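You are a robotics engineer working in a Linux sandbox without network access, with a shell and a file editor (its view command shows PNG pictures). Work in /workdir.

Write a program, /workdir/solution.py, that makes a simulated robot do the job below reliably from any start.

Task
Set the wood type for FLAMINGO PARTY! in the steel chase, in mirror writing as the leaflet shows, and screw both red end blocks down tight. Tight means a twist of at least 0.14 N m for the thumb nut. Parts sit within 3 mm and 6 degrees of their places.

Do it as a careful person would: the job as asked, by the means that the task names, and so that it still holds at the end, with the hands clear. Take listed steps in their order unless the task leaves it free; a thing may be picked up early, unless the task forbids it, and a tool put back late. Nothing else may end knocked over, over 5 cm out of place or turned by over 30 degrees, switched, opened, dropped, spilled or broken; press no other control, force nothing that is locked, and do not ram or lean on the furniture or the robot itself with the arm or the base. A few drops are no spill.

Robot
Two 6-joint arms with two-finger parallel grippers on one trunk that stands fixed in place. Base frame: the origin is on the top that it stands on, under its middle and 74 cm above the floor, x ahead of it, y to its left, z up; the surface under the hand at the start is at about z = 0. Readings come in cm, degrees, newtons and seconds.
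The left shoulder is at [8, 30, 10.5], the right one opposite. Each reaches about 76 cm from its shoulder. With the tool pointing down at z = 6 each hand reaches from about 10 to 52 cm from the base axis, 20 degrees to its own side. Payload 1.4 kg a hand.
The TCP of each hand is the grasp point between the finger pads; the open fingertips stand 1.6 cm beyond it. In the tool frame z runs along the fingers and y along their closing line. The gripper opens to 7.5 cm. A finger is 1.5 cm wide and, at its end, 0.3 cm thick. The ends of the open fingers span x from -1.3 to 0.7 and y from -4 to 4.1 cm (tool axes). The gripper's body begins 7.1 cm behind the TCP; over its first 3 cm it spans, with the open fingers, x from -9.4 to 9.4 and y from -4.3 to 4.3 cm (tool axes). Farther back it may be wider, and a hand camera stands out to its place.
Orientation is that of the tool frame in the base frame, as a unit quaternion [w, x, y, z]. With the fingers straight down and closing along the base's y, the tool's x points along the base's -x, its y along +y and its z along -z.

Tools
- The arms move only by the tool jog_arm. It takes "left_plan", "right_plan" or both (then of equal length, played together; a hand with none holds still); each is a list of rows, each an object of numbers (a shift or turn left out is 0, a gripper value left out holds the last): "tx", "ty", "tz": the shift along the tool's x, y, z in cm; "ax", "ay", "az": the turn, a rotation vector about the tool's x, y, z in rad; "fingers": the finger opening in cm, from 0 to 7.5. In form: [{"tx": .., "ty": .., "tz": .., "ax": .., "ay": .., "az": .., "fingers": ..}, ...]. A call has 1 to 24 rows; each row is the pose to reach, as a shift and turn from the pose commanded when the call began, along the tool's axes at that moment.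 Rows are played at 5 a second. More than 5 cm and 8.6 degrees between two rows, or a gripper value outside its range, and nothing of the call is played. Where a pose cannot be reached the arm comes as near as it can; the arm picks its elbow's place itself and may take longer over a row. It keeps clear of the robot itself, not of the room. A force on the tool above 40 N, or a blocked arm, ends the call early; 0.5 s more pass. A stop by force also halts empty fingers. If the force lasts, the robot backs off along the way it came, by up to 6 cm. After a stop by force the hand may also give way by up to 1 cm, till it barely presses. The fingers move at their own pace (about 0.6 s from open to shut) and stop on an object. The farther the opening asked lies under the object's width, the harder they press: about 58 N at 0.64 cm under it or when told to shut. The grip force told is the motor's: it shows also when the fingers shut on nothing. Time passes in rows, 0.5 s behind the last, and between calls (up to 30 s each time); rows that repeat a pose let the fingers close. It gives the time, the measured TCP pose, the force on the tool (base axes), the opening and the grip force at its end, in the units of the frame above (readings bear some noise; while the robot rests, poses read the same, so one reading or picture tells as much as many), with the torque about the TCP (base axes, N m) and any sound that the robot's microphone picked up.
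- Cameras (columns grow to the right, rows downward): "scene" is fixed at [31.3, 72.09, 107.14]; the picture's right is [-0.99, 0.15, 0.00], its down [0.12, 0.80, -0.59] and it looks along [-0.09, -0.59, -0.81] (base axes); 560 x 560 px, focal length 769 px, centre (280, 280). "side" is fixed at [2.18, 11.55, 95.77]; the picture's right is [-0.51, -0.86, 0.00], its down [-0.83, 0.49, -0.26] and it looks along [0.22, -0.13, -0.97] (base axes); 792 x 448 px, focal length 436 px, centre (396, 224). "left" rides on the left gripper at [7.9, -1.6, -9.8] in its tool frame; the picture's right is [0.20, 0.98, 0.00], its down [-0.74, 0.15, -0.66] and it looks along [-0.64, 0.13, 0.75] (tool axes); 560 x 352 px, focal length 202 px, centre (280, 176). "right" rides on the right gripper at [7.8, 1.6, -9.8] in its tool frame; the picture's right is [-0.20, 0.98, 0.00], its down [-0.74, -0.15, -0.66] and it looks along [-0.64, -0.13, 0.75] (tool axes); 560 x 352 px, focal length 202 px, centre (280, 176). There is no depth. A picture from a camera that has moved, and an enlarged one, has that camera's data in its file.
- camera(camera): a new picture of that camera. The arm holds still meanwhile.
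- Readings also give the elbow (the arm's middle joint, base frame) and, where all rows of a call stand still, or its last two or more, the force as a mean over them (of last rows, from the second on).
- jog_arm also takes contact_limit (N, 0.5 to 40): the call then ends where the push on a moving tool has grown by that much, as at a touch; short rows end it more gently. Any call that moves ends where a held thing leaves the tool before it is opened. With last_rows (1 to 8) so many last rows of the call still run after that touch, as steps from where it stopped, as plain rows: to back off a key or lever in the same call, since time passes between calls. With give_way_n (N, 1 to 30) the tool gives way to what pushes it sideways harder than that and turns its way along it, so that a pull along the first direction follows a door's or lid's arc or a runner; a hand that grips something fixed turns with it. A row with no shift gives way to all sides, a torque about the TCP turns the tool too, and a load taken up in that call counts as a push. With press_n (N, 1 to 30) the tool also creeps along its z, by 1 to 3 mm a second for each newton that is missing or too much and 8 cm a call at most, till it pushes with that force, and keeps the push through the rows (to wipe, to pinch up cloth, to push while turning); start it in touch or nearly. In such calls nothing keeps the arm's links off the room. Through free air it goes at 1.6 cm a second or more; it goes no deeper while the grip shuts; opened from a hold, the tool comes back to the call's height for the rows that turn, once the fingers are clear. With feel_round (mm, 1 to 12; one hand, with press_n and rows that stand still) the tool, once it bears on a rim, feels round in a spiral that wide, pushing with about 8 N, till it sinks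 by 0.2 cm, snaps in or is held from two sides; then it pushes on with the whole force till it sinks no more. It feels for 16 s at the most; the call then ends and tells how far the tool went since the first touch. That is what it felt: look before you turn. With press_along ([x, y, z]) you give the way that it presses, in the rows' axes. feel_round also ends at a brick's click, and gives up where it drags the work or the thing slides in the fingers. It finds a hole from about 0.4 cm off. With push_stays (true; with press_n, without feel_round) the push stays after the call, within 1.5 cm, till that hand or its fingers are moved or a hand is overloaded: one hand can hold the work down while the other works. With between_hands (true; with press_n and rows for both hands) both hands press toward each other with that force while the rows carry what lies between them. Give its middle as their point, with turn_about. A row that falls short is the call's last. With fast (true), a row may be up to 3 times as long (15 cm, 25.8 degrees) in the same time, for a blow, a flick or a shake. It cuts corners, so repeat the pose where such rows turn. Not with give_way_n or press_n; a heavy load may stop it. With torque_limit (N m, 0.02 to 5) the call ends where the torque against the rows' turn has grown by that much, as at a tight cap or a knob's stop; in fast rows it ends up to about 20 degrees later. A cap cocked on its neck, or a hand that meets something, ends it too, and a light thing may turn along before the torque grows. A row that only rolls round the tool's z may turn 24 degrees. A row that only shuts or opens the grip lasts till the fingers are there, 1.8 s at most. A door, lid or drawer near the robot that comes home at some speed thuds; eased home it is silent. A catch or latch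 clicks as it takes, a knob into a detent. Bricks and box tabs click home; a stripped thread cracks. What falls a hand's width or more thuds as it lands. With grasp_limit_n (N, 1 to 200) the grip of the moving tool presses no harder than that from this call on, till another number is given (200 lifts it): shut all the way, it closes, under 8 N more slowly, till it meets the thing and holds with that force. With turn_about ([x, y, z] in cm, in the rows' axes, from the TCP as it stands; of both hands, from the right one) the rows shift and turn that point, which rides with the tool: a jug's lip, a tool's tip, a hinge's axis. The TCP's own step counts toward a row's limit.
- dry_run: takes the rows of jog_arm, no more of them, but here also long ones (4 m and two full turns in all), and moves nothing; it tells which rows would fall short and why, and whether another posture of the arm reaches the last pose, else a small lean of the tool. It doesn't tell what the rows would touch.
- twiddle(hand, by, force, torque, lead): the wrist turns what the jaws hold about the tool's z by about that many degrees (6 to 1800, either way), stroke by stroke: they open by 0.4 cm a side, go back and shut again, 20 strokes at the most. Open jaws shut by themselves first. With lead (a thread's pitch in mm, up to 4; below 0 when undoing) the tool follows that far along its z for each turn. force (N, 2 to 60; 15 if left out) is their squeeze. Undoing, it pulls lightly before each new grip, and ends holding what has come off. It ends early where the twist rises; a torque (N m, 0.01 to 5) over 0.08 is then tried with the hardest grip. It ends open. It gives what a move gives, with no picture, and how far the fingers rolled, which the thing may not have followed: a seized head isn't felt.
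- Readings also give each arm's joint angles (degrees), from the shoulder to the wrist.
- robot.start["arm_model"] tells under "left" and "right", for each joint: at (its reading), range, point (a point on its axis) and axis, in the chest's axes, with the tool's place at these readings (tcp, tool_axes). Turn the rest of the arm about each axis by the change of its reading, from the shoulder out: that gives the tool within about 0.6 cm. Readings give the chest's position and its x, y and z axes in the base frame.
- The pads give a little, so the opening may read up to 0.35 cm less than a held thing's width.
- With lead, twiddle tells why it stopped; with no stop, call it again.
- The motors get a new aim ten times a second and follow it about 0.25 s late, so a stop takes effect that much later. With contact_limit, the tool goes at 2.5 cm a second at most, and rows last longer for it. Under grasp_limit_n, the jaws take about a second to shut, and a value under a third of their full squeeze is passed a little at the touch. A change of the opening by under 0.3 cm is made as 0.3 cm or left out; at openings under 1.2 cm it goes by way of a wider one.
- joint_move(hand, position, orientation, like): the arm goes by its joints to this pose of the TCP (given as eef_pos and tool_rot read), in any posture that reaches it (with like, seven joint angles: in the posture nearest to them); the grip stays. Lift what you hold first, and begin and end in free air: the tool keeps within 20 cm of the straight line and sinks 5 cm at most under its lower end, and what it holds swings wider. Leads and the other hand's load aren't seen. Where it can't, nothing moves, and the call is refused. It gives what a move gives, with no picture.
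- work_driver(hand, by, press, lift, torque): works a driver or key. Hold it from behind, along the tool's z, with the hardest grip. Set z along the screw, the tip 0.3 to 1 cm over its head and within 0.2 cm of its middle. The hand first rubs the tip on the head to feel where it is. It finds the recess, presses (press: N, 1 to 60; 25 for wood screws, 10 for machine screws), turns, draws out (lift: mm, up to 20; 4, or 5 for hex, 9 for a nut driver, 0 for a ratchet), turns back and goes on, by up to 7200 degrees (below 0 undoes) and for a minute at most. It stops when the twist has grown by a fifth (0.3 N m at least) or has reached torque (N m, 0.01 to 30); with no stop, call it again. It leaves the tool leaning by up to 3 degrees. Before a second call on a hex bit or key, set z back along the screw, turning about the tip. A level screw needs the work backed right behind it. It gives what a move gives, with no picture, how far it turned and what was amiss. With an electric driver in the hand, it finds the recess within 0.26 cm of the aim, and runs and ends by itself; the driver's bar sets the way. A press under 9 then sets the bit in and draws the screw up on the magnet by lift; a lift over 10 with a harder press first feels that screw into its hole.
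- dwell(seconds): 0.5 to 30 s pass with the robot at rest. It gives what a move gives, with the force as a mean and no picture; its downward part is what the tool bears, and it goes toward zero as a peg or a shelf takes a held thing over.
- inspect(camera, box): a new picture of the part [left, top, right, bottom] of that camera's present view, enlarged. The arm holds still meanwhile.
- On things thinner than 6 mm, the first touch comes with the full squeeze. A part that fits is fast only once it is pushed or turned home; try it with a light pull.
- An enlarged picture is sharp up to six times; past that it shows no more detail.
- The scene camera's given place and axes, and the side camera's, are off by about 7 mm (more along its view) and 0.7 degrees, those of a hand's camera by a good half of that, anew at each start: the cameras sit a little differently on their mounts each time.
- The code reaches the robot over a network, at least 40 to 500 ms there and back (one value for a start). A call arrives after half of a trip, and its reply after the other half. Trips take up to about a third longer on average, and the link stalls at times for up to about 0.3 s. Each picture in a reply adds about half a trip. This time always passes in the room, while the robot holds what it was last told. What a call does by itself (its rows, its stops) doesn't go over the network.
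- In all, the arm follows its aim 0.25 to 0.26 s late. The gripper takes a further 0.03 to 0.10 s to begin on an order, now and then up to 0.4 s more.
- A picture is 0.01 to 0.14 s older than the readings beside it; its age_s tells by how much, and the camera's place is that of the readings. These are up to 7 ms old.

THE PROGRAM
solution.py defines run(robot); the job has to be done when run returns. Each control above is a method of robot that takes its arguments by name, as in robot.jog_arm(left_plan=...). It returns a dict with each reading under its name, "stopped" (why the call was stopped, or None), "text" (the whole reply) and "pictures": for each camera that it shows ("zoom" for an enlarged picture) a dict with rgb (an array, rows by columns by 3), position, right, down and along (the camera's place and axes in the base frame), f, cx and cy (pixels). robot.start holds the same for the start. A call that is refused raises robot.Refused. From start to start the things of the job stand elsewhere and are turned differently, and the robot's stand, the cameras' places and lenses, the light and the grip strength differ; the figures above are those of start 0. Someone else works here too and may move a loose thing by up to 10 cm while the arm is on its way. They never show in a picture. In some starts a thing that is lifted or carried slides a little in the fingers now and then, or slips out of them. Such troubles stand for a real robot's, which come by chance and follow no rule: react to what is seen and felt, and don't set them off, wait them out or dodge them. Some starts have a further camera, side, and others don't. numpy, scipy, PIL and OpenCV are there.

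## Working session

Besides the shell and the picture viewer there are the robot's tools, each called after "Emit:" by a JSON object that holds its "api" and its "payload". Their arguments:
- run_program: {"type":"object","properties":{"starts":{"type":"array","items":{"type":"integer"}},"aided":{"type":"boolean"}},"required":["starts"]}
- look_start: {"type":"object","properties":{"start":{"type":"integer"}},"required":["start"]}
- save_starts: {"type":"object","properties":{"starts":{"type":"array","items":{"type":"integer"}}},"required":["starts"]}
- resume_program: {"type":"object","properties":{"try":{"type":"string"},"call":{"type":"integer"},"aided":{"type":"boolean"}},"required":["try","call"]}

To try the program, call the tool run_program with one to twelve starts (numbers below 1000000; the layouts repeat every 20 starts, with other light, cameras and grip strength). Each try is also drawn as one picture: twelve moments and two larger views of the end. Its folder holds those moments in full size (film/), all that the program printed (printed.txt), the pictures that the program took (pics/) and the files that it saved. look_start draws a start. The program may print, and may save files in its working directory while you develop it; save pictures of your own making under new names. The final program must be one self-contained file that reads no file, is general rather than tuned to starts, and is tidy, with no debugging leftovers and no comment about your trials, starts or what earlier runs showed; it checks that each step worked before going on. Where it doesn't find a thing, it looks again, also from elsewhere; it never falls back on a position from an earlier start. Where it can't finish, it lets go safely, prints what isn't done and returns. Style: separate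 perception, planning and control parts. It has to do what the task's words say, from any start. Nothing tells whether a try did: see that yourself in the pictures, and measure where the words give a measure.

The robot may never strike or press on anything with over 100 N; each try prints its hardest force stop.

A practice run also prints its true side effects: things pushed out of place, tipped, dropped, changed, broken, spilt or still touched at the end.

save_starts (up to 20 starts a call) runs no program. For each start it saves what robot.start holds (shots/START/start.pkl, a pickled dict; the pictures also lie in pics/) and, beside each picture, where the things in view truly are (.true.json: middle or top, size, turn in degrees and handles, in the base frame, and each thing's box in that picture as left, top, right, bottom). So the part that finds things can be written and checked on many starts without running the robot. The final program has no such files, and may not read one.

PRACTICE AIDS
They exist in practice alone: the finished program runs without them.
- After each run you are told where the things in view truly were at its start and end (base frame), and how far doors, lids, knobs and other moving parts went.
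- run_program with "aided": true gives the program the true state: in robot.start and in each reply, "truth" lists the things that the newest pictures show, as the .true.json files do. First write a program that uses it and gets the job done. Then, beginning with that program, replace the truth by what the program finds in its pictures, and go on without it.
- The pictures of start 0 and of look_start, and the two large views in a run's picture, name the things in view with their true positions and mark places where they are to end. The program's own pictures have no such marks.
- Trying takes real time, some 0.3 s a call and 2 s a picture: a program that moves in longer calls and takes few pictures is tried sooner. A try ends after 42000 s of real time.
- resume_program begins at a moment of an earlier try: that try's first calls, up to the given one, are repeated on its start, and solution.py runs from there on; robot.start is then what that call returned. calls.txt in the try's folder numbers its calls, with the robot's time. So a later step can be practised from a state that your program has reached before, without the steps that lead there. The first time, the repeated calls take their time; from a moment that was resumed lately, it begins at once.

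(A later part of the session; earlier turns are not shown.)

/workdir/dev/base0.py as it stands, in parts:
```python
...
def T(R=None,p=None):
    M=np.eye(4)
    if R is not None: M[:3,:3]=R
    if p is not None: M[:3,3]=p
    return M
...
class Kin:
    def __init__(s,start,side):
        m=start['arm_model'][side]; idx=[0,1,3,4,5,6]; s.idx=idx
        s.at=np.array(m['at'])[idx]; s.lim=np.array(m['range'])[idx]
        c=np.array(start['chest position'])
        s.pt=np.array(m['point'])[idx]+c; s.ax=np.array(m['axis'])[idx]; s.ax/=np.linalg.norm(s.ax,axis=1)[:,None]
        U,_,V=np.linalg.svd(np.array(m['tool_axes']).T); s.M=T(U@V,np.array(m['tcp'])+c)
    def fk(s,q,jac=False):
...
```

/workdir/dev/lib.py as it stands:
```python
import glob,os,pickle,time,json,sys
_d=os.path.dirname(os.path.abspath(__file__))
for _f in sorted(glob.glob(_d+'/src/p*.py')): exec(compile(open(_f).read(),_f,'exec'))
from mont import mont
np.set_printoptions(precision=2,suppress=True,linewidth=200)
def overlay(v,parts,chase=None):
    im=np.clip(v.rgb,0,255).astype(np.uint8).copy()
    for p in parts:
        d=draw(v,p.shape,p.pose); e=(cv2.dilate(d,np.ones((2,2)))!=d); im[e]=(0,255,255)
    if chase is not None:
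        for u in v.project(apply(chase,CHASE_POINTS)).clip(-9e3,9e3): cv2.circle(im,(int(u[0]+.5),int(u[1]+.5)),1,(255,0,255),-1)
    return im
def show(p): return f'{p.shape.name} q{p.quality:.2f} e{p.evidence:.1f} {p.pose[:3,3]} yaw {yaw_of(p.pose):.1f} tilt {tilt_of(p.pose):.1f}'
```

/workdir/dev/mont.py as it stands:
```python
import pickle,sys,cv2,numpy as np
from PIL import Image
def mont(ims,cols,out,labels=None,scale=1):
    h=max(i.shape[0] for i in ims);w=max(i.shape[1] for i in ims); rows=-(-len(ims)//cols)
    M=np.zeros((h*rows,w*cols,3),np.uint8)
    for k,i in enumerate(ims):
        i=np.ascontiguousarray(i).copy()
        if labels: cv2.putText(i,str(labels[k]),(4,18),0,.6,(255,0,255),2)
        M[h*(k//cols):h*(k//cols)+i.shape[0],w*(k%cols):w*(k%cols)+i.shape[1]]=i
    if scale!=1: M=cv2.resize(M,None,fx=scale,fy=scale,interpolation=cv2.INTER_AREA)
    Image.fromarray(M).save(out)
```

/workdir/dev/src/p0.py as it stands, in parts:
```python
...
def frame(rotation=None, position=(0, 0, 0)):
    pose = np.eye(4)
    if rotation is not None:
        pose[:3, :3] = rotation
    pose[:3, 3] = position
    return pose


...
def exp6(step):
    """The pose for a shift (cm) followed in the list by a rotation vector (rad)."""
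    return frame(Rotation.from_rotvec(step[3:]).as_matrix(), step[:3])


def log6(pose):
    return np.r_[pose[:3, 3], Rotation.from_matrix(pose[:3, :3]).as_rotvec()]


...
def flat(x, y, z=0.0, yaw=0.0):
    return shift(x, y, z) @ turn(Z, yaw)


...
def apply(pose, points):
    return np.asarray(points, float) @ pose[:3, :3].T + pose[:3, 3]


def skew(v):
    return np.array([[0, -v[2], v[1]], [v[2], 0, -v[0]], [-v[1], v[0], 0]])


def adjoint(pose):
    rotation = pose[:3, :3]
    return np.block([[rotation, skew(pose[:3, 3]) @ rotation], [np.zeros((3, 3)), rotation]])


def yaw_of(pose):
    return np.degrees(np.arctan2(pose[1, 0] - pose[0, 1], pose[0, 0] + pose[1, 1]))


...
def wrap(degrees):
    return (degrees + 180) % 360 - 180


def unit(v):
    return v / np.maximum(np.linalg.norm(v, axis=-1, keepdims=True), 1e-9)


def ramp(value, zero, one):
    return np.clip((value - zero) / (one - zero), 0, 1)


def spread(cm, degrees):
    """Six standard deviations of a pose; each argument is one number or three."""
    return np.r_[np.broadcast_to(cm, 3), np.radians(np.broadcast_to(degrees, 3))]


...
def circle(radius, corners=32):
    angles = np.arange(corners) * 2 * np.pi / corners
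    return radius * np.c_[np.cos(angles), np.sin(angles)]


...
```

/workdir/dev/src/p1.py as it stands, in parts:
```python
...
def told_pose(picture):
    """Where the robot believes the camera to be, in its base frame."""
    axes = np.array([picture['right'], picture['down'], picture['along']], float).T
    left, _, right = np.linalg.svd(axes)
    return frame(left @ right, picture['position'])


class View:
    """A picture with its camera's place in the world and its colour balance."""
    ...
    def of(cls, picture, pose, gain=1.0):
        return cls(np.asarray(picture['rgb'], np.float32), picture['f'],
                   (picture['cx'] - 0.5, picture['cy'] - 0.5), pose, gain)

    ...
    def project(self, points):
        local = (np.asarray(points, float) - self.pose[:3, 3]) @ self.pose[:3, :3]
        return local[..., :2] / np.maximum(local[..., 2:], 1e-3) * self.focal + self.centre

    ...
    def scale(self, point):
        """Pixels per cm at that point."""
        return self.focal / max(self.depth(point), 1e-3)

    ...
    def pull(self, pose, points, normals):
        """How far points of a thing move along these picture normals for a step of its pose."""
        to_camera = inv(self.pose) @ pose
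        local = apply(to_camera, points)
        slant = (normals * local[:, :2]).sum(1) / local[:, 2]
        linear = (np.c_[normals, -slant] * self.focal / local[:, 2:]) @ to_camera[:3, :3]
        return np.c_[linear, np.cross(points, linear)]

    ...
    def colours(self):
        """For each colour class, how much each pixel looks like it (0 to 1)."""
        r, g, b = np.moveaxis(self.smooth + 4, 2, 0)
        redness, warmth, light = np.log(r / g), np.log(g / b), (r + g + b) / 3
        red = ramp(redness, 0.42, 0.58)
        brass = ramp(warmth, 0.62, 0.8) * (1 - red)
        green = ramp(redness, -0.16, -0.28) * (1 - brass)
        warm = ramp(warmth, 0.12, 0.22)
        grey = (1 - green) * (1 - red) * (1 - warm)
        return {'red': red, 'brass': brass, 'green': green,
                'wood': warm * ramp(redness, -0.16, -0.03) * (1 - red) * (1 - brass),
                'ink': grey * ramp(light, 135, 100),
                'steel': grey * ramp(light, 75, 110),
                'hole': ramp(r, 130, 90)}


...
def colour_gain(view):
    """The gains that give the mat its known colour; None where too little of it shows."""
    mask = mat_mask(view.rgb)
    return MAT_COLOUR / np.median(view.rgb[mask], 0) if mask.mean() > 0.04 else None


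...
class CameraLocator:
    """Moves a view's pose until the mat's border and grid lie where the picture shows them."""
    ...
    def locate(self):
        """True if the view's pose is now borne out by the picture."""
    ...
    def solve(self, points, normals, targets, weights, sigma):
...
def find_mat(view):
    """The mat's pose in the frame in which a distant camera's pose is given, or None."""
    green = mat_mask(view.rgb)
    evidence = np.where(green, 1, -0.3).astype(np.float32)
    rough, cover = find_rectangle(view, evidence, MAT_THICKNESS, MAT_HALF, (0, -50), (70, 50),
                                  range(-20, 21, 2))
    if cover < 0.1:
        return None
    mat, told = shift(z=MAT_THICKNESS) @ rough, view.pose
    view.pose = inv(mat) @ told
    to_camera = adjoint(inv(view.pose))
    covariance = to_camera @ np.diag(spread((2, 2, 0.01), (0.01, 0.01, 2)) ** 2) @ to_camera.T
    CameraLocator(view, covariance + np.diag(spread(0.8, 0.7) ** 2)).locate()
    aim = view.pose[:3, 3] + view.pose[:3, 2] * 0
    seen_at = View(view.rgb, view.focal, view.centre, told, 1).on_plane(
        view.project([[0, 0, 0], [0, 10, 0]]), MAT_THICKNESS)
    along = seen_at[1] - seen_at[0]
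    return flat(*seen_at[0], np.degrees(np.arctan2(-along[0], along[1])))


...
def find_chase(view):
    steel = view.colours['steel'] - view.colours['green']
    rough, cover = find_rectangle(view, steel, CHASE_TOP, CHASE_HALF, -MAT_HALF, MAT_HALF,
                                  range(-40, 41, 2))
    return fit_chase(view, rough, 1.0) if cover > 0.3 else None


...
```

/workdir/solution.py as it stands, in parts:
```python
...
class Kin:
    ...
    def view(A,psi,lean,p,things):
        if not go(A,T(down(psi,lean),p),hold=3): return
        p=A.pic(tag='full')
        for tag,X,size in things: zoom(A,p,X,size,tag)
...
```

View /workdir/pics/m2.png

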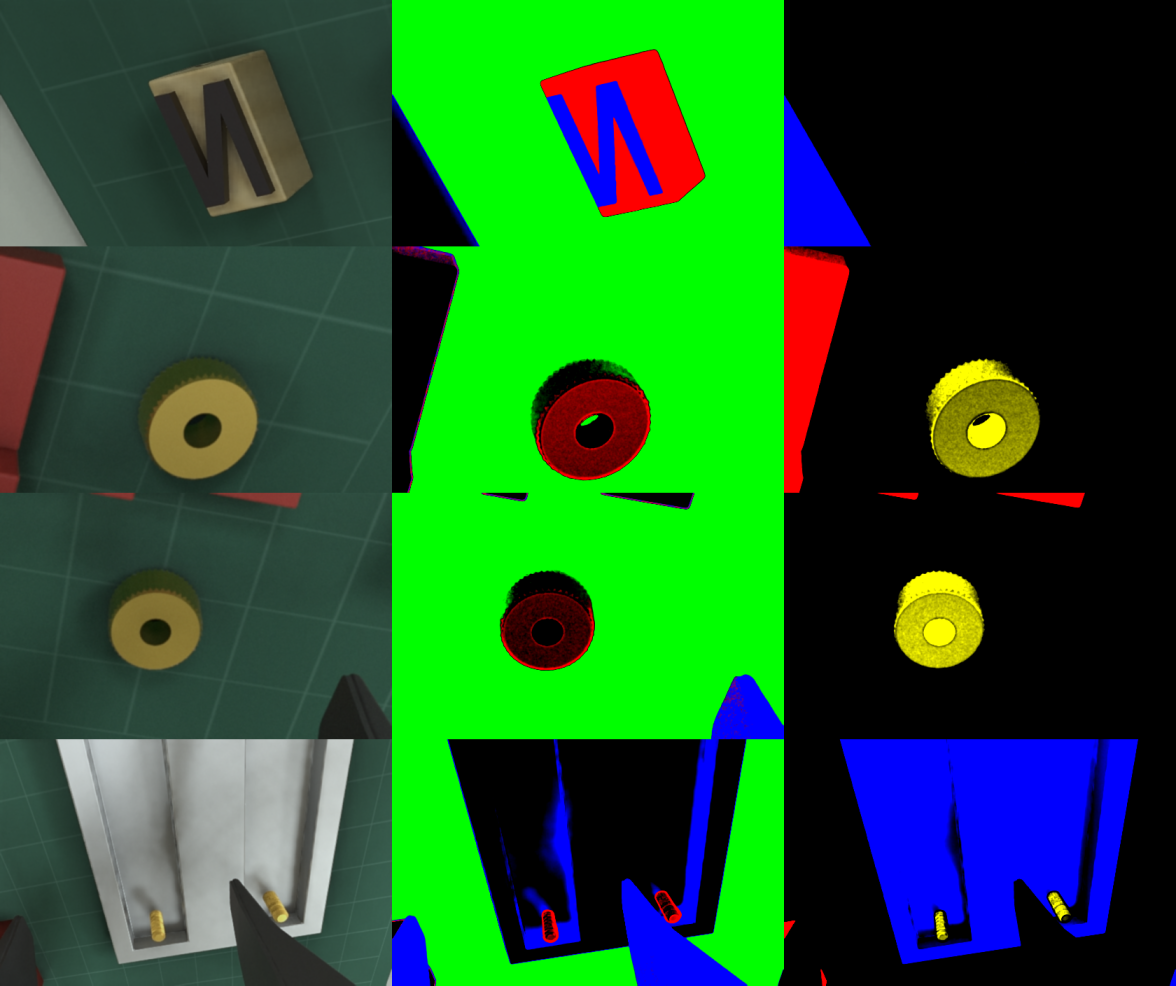

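```bash
cd /workdir/dev; cat > t15.py <<'E'
from lib import *
ims=[]
for s in (0,5,13):
    st=pickle.load(open(f'../shots/{s}/start.pkl','rb'))
    for c in ('scene','side'):
        if c not in st['pictures']: continue
        p=st['pictures'][c]; v=View.of(p,told_pose(p)); mat=find_mat(v); v.pose=inv(mat)@told_pose(p); im=p['rgb'].copy()
        def line(a,b,col): 
            u=v.project(np.array([a,b],float)); cv2.line(im,tuple(int(x) for x in u[0]),tuple(int(x) for x in u[1]),col,1,cv2.LINE_AA)
        for y in (-24,17):
            for el,col in ((30,(255,0,0)),(45,(0,0,255)),(60,(255,0,255))): line([17.5,y,-.6],[17.5+25*np.cos(np.radians(el)),y,-.6+25*np.sin(np.radians(el))],col)
        line([-20,37,-.6],[20,37,-.6],(255,0,0)); line([-20,37,4],[20,37,4],(255,0,255))
        ims.append(im)
mont(ims,2,'../pics/m1.png',None,1)
E
python t15.py
```

```text
(no output)
```

View /workdir/pics/m1.png

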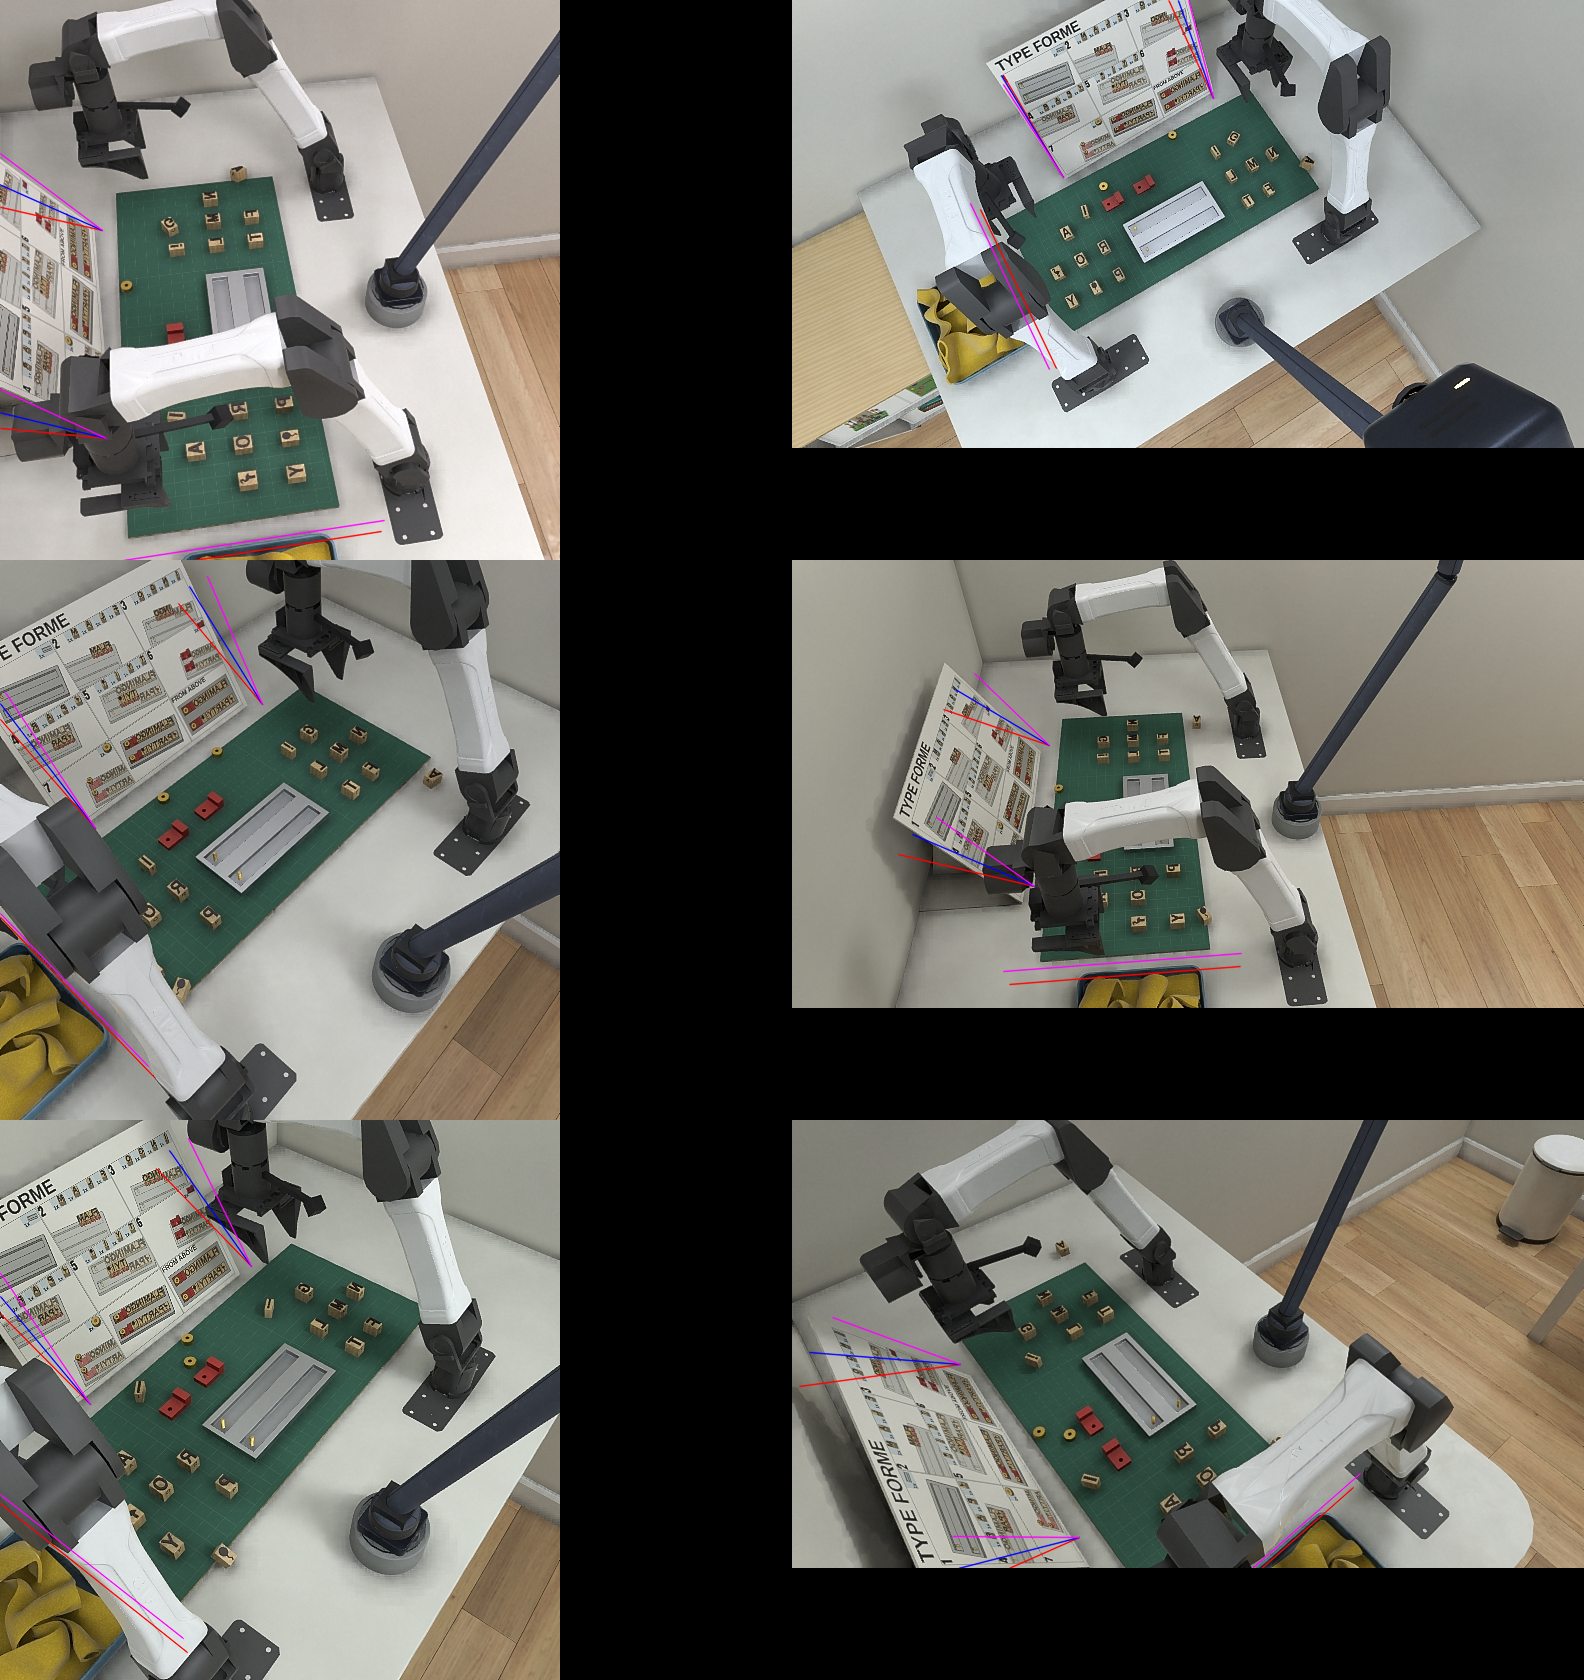

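```bash
cd /workdir/dev/src; python - <<'E'
s=open('p1.py').read()
s=s.replace("brass = ramp(warmth, 0.62, 0.8)","brass = ramp(warmth, 0.56, 0.68)")
s=s.replace("    aim = view.pose[:3, 3] + view.pose[:3, 2] * 0\n","")
open('p1.py','w').write(s)
E
cat > p2.py <<'E'
# ======================================================================================
# Arm models: kinematics, and what the cameras teach about the true arms
# ======================================================================================

SIDES = ('left', 'right')
FINGER_REACH = 1.6                      # fingertips beyond the TCP
FINGERTIP_CORNER = (0.62, 0.12, 1.55)   # what the hand's camera sees: x, y beyond the pad, z


class Kinematics:
    """One arm as its motors see it, in the base frame. Works on many postures at once."""
    JOINTS = [0, 1, 3, 4, 5, 6]

    def __init__(self, start, side):
        model = start['arm_model'][side]
        chest = np.array(start['chest position'], float)
        self.home, self.limits, points, axes = (np.array(model[key], float)[self.JOINTS]
                                                for key in ('at', 'range', 'point', 'axis'))
        self.points, self.axes = points + chest, unit(axes)
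        left, _, right = np.linalg.svd(np.array(model['tool_axes'], float).T)
        self.home_tool = frame(left @ right, model['tcp'] + chest)
        self.generators = np.zeros((6, 4, 4))
        for generator, point, axis in zip(self.generators, self.points, self.axes):
            generator[:3] = np.c_[skew(axis), np.cross(point, axis)]

    def forward(self, joints):
        """Tool poses, and the joints' twists as columns."""
        angles = np.radians(joints - self.home)[..., None, None]
        pose = np.broadcast_to(np.eye(4), angles.shape[:-3] + (4, 4))
        twists = []
        for i, generator in enumerate(self.generators):
            axis = pose[..., :3, :3] @ self.axes[i]
            point = pose[..., :3, :3] @ self.points[i] + pose[..., :3, 3]
            twists.append(np.concatenate([np.cross(point, axis), axis], -1))
            angle = angles[..., i, :, :]
            pose = pose @ (np.eye(4) + np.sin(angle) * generator
                           + (1 - np.cos(angle)) * generator @ generator)
        return pose @ self.home_tool, np.stack(twists, -1)

    def tool(self, joints):
        return self.forward(joints)[0]

    def inverse(self, goals, near=None):
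        """Joints for each pose, and how far they stay from their limits (negative: no way)."""
        joints = np.tile(self.home if near is None else near, (len(goals), 1))
        if near is None:
            wrists = goals[:, :3, 3] + goals[:, :3, :3] @ apply(inv(self.home_tool), self.points[5])
            bearing = np.degrees(np.arctan2(*(wrists - self.points[0]).T[1::-1]))
            heading = np.degrees(np.arctan2(-goals[:, 0, 1], goals[:, 1, 1]))
            joints[:, 0] = self.axes[0, 2] * bearing
            joints[:, 5] = self.axes[5, 2] * wrap(heading - bearing)
        lever = 15.0
        for _ in range(25):
            poses, twists = self.forward(joints)
            spin = Rotation.from_matrix(goals[:, :3, :3] @ poses[:, :3, :3].swapaxes(1, 2))
            error = np.c_[goals[:, :3, 3] - poses[:, :3, 3], lever * spin.as_rotvec()]
            if np.abs(error).max() < 1e-3:
                break
            linear = twists[:, :3] + np.cross(twists[:, 3:], poses[:, :3, 3:], axis=1)
            jacobian = np.concatenate([linear, lever * twists[:, 3:]], 1)
            normal = jacobian.swapaxes(1, 2) @ jacobian + 0.2 * np.eye(6)
            step = np.degrees(np.linalg.solve(normal, jacobian.swapaxes(1, 2) @ error[..., None]))
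            joints += step[..., 0] / np.maximum(1, np.abs(step).max(1) / 25)
        room = np.minimum(joints - self.limits[:, 0], self.limits[:, 1] - joints).min(1)
        return joints, np.where(np.abs(error).max(1) < 0.02, room, -99.0)


class Calibration:
    """A Kalman filter for where one arm's fingers and camera truly are in the world.

    Its state holds a step of the base's pose, steady offsets and passing play of the joints,
    the sag of shoulder and elbow, and a step of the camera on its mount.
    """
    BASE, OFFSET, PLAY, SAG, MOUNT = (slice(*ends) for ends in
                                      ((0, 6), (6, 12), (12, 18), (18, 20), (20, 26)))
    PLAY_SIGMA = np.radians(0.13)

    def __init__(self, kinematics, told_camera, base):
        self.kinematics, self.rough_base = kinematics, base
        self.rough_mount = inv(kinematics.home_tool) @ told_camera
        self.state = np.zeros(26)
        self.covariance = np.diag(np.r_[spread((1.2, 1.2, 0.15), (0.1, 0.1, 1.2)),
                                        np.radians([1.8] * 6), [self.PLAY_SIGMA] * 6,
                                        np.radians([1.0] * 2), spread(0.4, 0.45)] ** 2)
        self.last_joints = kinematics.home

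    @property
    def base(self):
        return self.rough_base @ exp6(self.state[self.BASE])

    @property
    def mount(self):
        return self.rough_mount @ exp6(self.state[self.MOUNT])

    def loads(self, joints):
        """For each joint, its share of the two sags: how far out the hand hangs from it."""
        tool, twists = self.kinematics.forward(joints)
        sinking = -(twists[..., 2, :] + np.cross(twists[..., 3:, :], tool[..., :3, 3:], axis=-2)[..., 2, :])
        return sinking[..., None] * np.eye(6)[:, 1:3] / 30

    def joint_errors(self, joints):
        return np.degrees(self.state[self.OFFSET] + self.state[self.PLAY]
                          + self.loads(joints) @ self.state[self.SAG])

    def tool(self, joints):
        return self.base @ self.kinematics.tool(joints + self.joint_errors(joints))

    def joints_for(self, poses, near=None):
        """Motor angles that put the true tool at these poses, and their room to the limits."""
        true, room = self.kinematics.inverse(inv(self.base) @ np.asarray(poses), near)
        joints = true - self.joint_errors(true)
        limits = self.kinematics.limits
        left = np.minimum(joints - limits[:, 0], limits[:, 1] - joints).min(1)
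        return joints, np.where(room > -99, left, room)

    def camera(self, joints):
        """The camera's expected pose, and how a step of the state moves it."""
        tool, twists = self.kinematics.forward(joints + self.joint_errors(joints))
        to_camera = adjoint(inv(tool @ self.mount))
        by_joint = to_camera @ twists
        jacobian = np.c_[to_camera, by_joint, by_joint, by_joint @ self.loads(joints), np.eye(6)]
        return self.base @ tool @ self.mount, jacobian

    def expect(self, joints):
        """Lets the play fade over the way since the last look; gives the camera's pose and doubt."""
        kept = np.ones(26)
        kept[self.PLAY] = np.exp(-np.abs(joints - self.last_joints) / 6 - 0.05)
        self.last_joints = joints
        self.state *= kept
        self.covariance = self.covariance * np.outer(kept, kept) + np.diag(1 - kept ** 2) * self.PLAY_SIGMA ** 2
        pose, jacobian = self.camera(joints)
        return pose, jacobian @ self.covariance @ jacobian.T

    def correct(self, miss, jacobian, noise, gate):
        doubt = np.linalg.inv(jacobian @ self.covariance @ jacobian.T + noise)
        if miss @ doubt @ miss > gate:
            return False
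        gain = self.covariance @ jacobian.T @ doubt
        self.state += gain @ miss
        self.covariance -= gain @ jacobian @ self.covariance
        return True

    def saw_camera_at(self, joints, pose, information):
        expected, jacobian = self.camera(joints)
        noise = 4 * np.linalg.inv(information) + np.diag(spread(0.01, 0.03) ** 2)
        return self.correct(log6(inv(expected) @ pose), jacobian, noise, 150)

    def saw_fingertip(self, view, corner, pixel):
        """Takes in the pixel at which a point of the hand, given in the tool frame, was seen."""
        own = View(view.rgb, view.focal, view.centre, self.mount, view.gain)
        jacobian = np.zeros((2, 26))
        jacobian[:, self.MOUNT] = -own.pull(np.eye(4), np.array([corner] * 2), np.eye(2)) @ adjoint(own.pose)
        noise = np.eye(2) * (0.03 * own.scale(corner)) ** 2
        return self.correct(pixel - own.project(corner), jacobian, noise, 16)


E
cd ..; cat > t16.py <<'E'
from lib import *
from base0 import quatR
# mat finding, camera location and calibration on all starts and logs
for s in range(20):
    st=pickle.load(open(f'../shots/{s}/start.pkl','rb')); t=time.time(); out=[]
    p=st['pictures']['scene']; v=View.of(p,told_pose(p)); mat=find_mat(v)
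    tr=[x for x in json.load(open(f'../shots/{s}/pics/000_scene.true.json'))['things'] if 'chase' in x['name']][0]
    out.append(f"{s} {(mat@flat(-5,.19))[:2,3]-tr['centre'][:2]} {yaw_of(mat)-tr['yaw']-90:.1f}")
    for sd in SIDES:
        K=Kinematics(st,sd); p=st['pictures'][sd]; C=Calibration(K,told_pose(p),inv(mat))
        pose,cov=C.expect(K.home); v=View.of(p,pose); L=CameraLocator(v,cov); ok=L.locate()
        d=log6(inv(pose)@v.pose); m=C.saw_camera_at(K.home,v.pose,L.information)
        out.append(f'{sd} {ok} {m} {L.green.mean():.2f} {np.linalg.norm(d[:3]):.1f} {np.degrees(np.linalg.norm(d[3:])):.1f}')
    print(*out,round(time.time()-t,1))
for run,s in (('004_start3',3),('005_start0',0)):
    Lg=pickle.load(open(f'../runs/{run}/log.pkl','rb')); st=pickle.load(open(f'../shots/{s}/start.pkl','rb'))
    p=st['pictures']['scene']; mat=find_mat(View.of(p,told_pose(p)))
    cal={sd:Calibration(Kinematics(st,sd),told_pose(st['pictures'][sd]),inv(mat)) for sd in SIDES}
    for e in Lg:
        if e['kind']!='pic' or e['box'] is not None or e['cam'] not in SIDES: continue
        C=cal[e['cam']]; q,_=C.kinematics.inverse(np.array([told_pose(e['pic'])@inv(C.rough_mount)])); q=q[0]
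        t=time.time(); pose,cov=C.expect(q); v=View.of(e['pic'],pose); L=CameraLocator(v,cov); ok=L.locate()
        d=log6(pose@inv(C.mount)@C.mount@inv(v.pose)); a=(v.pose@inv(C.mount))[:3,3]-C.tool(q)[:3,3]; m=ok and C.saw_camera_at(q,v.pose,L.information)
        print(e['cam'][0],ok,m,a,(v.pose@inv(C.mount))[:3,3]-C.tool(q)[:3,3],round(time.time()-t,2))
E
python t16.py
```

```text
0 [0.67 1.9 ] -0.1 left True True 0.20 2.5 2.0 right True True 0.21 2.1 1.5 0.4
1 [-0.1   0.51] 0.1 left True True 0.22 0.5 6.0 right True True 0.22 1.1 3.7 0.6
2 [1.17 1.95] 0.5 left True True 0.19 2.9 1.3 right True True 0.21 2.1 4.8 0.3
3 [-0.73  0.45] 0.3 left True True 0.23 1.0 1.7 right True True 0.23 0.4 2.9 0.4
4 [-0.93 -0.97] -0.3 left True True 0.15 1.3 1.6 right True True 0.23 0.8 2.0 0.3
5 [-0.04 -0.61] 0.2 left True True 0.19 1.1 0.9 right True True 0.26 0.6 2.5 0.3
6 [ 0.5  -1.15] 0.1 left True True 0.19 1.8 5.1 right True True 0.27 1.3 5.0 0.4
7 [-0.2   0.37] -0.7 left True True 0.15 0.8 2.4 right True True 0.29 1.2 4.7 0.5
8 [ 0.83 -2.1 ] 0.2 left True True 0.18 2.4 2.0 right True True 0.27 2.8 1.9 0.4
9 [-0.04 -7.22] 0.3 left True True 0.19 1.6 3.9 right True True 0.26 1.1 1.9 0.3
10 [-0.09 -0.94] -0.6 left True True 0.18 0.6 2.7 right True True 0.26 1.2 1.6 0.3
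11 [ 0.66 -0.64] 0.4 left True True 0.23 1.6 1.3 right True True 0.16 0.9 3.3 0.3
12 [-0.39  0.66] -0.3 left True True 0.19 1.3 3.2 right True True 0.26 1.7 6.0 0.2
13 [ 1.08 -1.46] -0.1 left True True 0.13 2.0 1.8 right True True 0.28 1.5 3.1 0.2
14 [-0.07 -0.06] 0.2 left True True 0.19 0.4 3.2 right True True 0.27 0.6 5.5 0.2
15 [-0.39  0.07] 0.2 left True True 0.13 1.2 2.9 right True True 0.27 1.6 2.5 0.3
16 [-1.91 -1.07] -0.4 left True True 0.17 3.2 5.9 right True True 0.26 2.5 3.0 0.2
17 [1.68 0.09] -0.5 left True True 0.19 1.6 1.7 right True True 0.26 1.5 4.4 0.3
18 [0.48 1.41] -0.2 left True True 0.12 1.5 0.8 right True True 0.31 1.9 4.6 0.2
19 [-0.11  6.31] -0.1 left True True 0.25 2.0 5.1 right True True 0.19 0.9 3.3 0.3
l True True [-0.89  0.13 -0.04] [-0.  0. -0.] 0.05
l True True [-0.14 -0.06 -0.01] [-0. -0.  0.] 0.04
l True True [-0.12  0.14 -0.02] [0. 0. 0.] 0.04
l True True [-0.03  0.02  0.09] [-0.  0.  0.] 0.04
l True True [ 0.12 -0.07  0.01] [ 0. -0. -0.] 0.03
l True True [ 0.01  0.05 -0.11] [-0.01 -0.   -0.01] 0.04
l True True [-0.03  0.05 -0.04] [-0. -0. -0.] 0.04
l True True [ 0.02 -0.04 -0.02] [-0.   -0.01 -0.  ] 0.03
r True True [-0.6  0.5 -0.3] [-0.01  0.01 -0.01] 0.05
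r True True [ 0.22 -0.05 -0.06] [-0. -0. -0.] 0.05
r True True [-0.1  -0.03 -0.12] [ 0.  0. -0.] 0.04
r True True [-0.1  -0.05  0.07] [-0.01 -0.   -0.  ] 0.05
r True True [0.31 0.21 0.04] [ 0.    0.01 -0.  ] 0.03
r True True [ 0.   -0.06 -0.19] [-0.01  0.01 -0.01] 0.04
r True True [-0.03 -0.15 -0.11] [-0.   -0.01 -0.01] 0.04
r True True [-0.04 -0.13 -0.18] [-0. -0. -0.] 0.03
r True True [0.43 2.14 0.02] [ 0.01  0.01 -0.  ] 0.03
r True True [0.02 0.   0.  ] [ 0.  0. -0.] 0.02
r True True [ 0.  0. -0.] [0. 0. 0.] 0.02
r True True [ 0.01 -0.01 -0.  ] [ 0. -0. -0.] 0.02
r True True [ 0.    0.02 -0.  ] [ 0.  0. -0.] 0.02
r True True [ 0.28 -0.18 -0.21] [ 0.03 -0.01  0.01] 0.03
r True True [0.06 0.02 0.12] [0.01 0.   0.01] 0.04
r True True [ 0.17 -0.11 -0.3 ] [ 0.01  0.   -0.  ] 0.04
r True True [ 0.34 -0.31 -0.21] [-0.01  0.01 -0.02] 0.05
r True True [-0.07 -0.11 -0.37] [-0.01  0.   -0.  ] 0.04
l True True [ 0.94  2.13 -0.19] [-0.01  0.01  0.  ] 0.06
l True True [-0.    0.05 -0.1 ] [-0. -0.  0.] 0.04
l True True [ 0.02  0.1  -0.11] [-0.01 -0.   -0.  ] 0.03
l True True [-0.13  0.1  -0.1 ] [-0.  0.  0.] 0.05
l True True [ 0.02  0.08 -0.14] [-0.   -0.   -0.01] 0.05
l True True [-0.04  0.09 -0.16] [-0.01 -0.   -0.01] 0.04
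l True True [-0.03 -0.09 -0.03] [ 0.   -0.01  0.  ] 0.04
r True True [-0.02  0.07  0.01] [0.01 0.   0.  ] 0.04
r True True [-0.09 -0.13 -0.05] [0.01 0.   0.01] 0.04
r True True [0.01 0.   0.01] [0.01 0.   0.  ] 0.04
```

```bash
cd /workdir/dev; cat > t17.py <<'E'
from lib import *
ims=[]
for s in range(20):
    st=pickle.load(open(f'../shots/{s}/start.pkl','rb')); out=[s]
    for c in ('scene','side'):
        if c not in st['pictures']: continue
        p=st['pictures'][c]; v=View.of(p,told_pose(p)); mat=find_mat(v); v.gain=colour_gain(v)
        if v.gain is None: out.append('nogain'); v.gain=1
        ch=find_chase(v); out.append(None if ch is None else ch[:2,3]); out.append(mat[:2,3])
        if s in(9,19):
            im=overlay(v,[],ch)
            for u in v.project(BORDER_POINTS): cv2.circle(im,(int(u[0]),int(u[1])),1,(255,0,0),-1)
            ims.append(im)
    print(*out)
mont(ims,2,'../pics/m1.png',None,.8)
E
python t17.py
```

```text
0 [-5.    2.58] [31.87  2.4 ] [-5.02  0.18] [30.81  1.13]
1 None [36.1   1.03] [-5.02  0.18] [36.49 -0.57]
2 [-5.04  4.51] [32.37  2.51] [-5.02  0.17] [30.56  0.05]
3 None [35.47  0.98] [-5.02  0.2 ] [36.25  0.29]
4 [-5.04  0.19] [30.87 -5.58] [-4.96  0.32] [32.4 -4. ]
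5 [-5.02  0.2 ] [36.16 -5.08] [-4.99  0.21] [36.98 -4.95]
6 [-5.04  0.19] [36.7  -5.64] None [35.73 -4.6 ]
7 [-5.03  0.19] [36.7  -8.98] [-5.01  2.59] [ 36.15 -10.85]
8 [-5.03  0.2 ] [37.03 -6.57] [-5.   0.2] [35.8  -4.12]
9 [-5.02  6.18] [ 36.16 -11.69] [-4.51  3.75] [36.4 -5.2]
10 None [36.51 -5.6 ] [-5.03  0.19] [37.89 -5.59]
11 None [31.35  5.04] [-5.02  0.19] [30.59  5.82]
12 [-5.02  0.18] [35.4  -3.94] [-5.02  0.29] [36.69 -6.57]
13 [-5.03  0.19] [ 32.28 -10.96] [-5.   0.2] [ 31.32 -10.  ]
14 None [36.13 -4.53] [-5.02  0.19] [36.57 -4.89]
15 [-5.03  0.2 ] [30.81 -9.4 ] None [30.86 -8.9 ]
16 [-5.03  0.19] [34.29 -5.59] [-5.    0.19] [36.33 -3.88]
17 [-5.05  0.2 ] [37.87 -4.45] None [36.37 -5.45]
18 [-5.02  0.2 ] [ 36.68 -13.1 ] None [ 36.43 -13.27]
19 [-5.03 -5.81] [36.19 11.59] [-5.02  0.22] [36.65  6.03]
```

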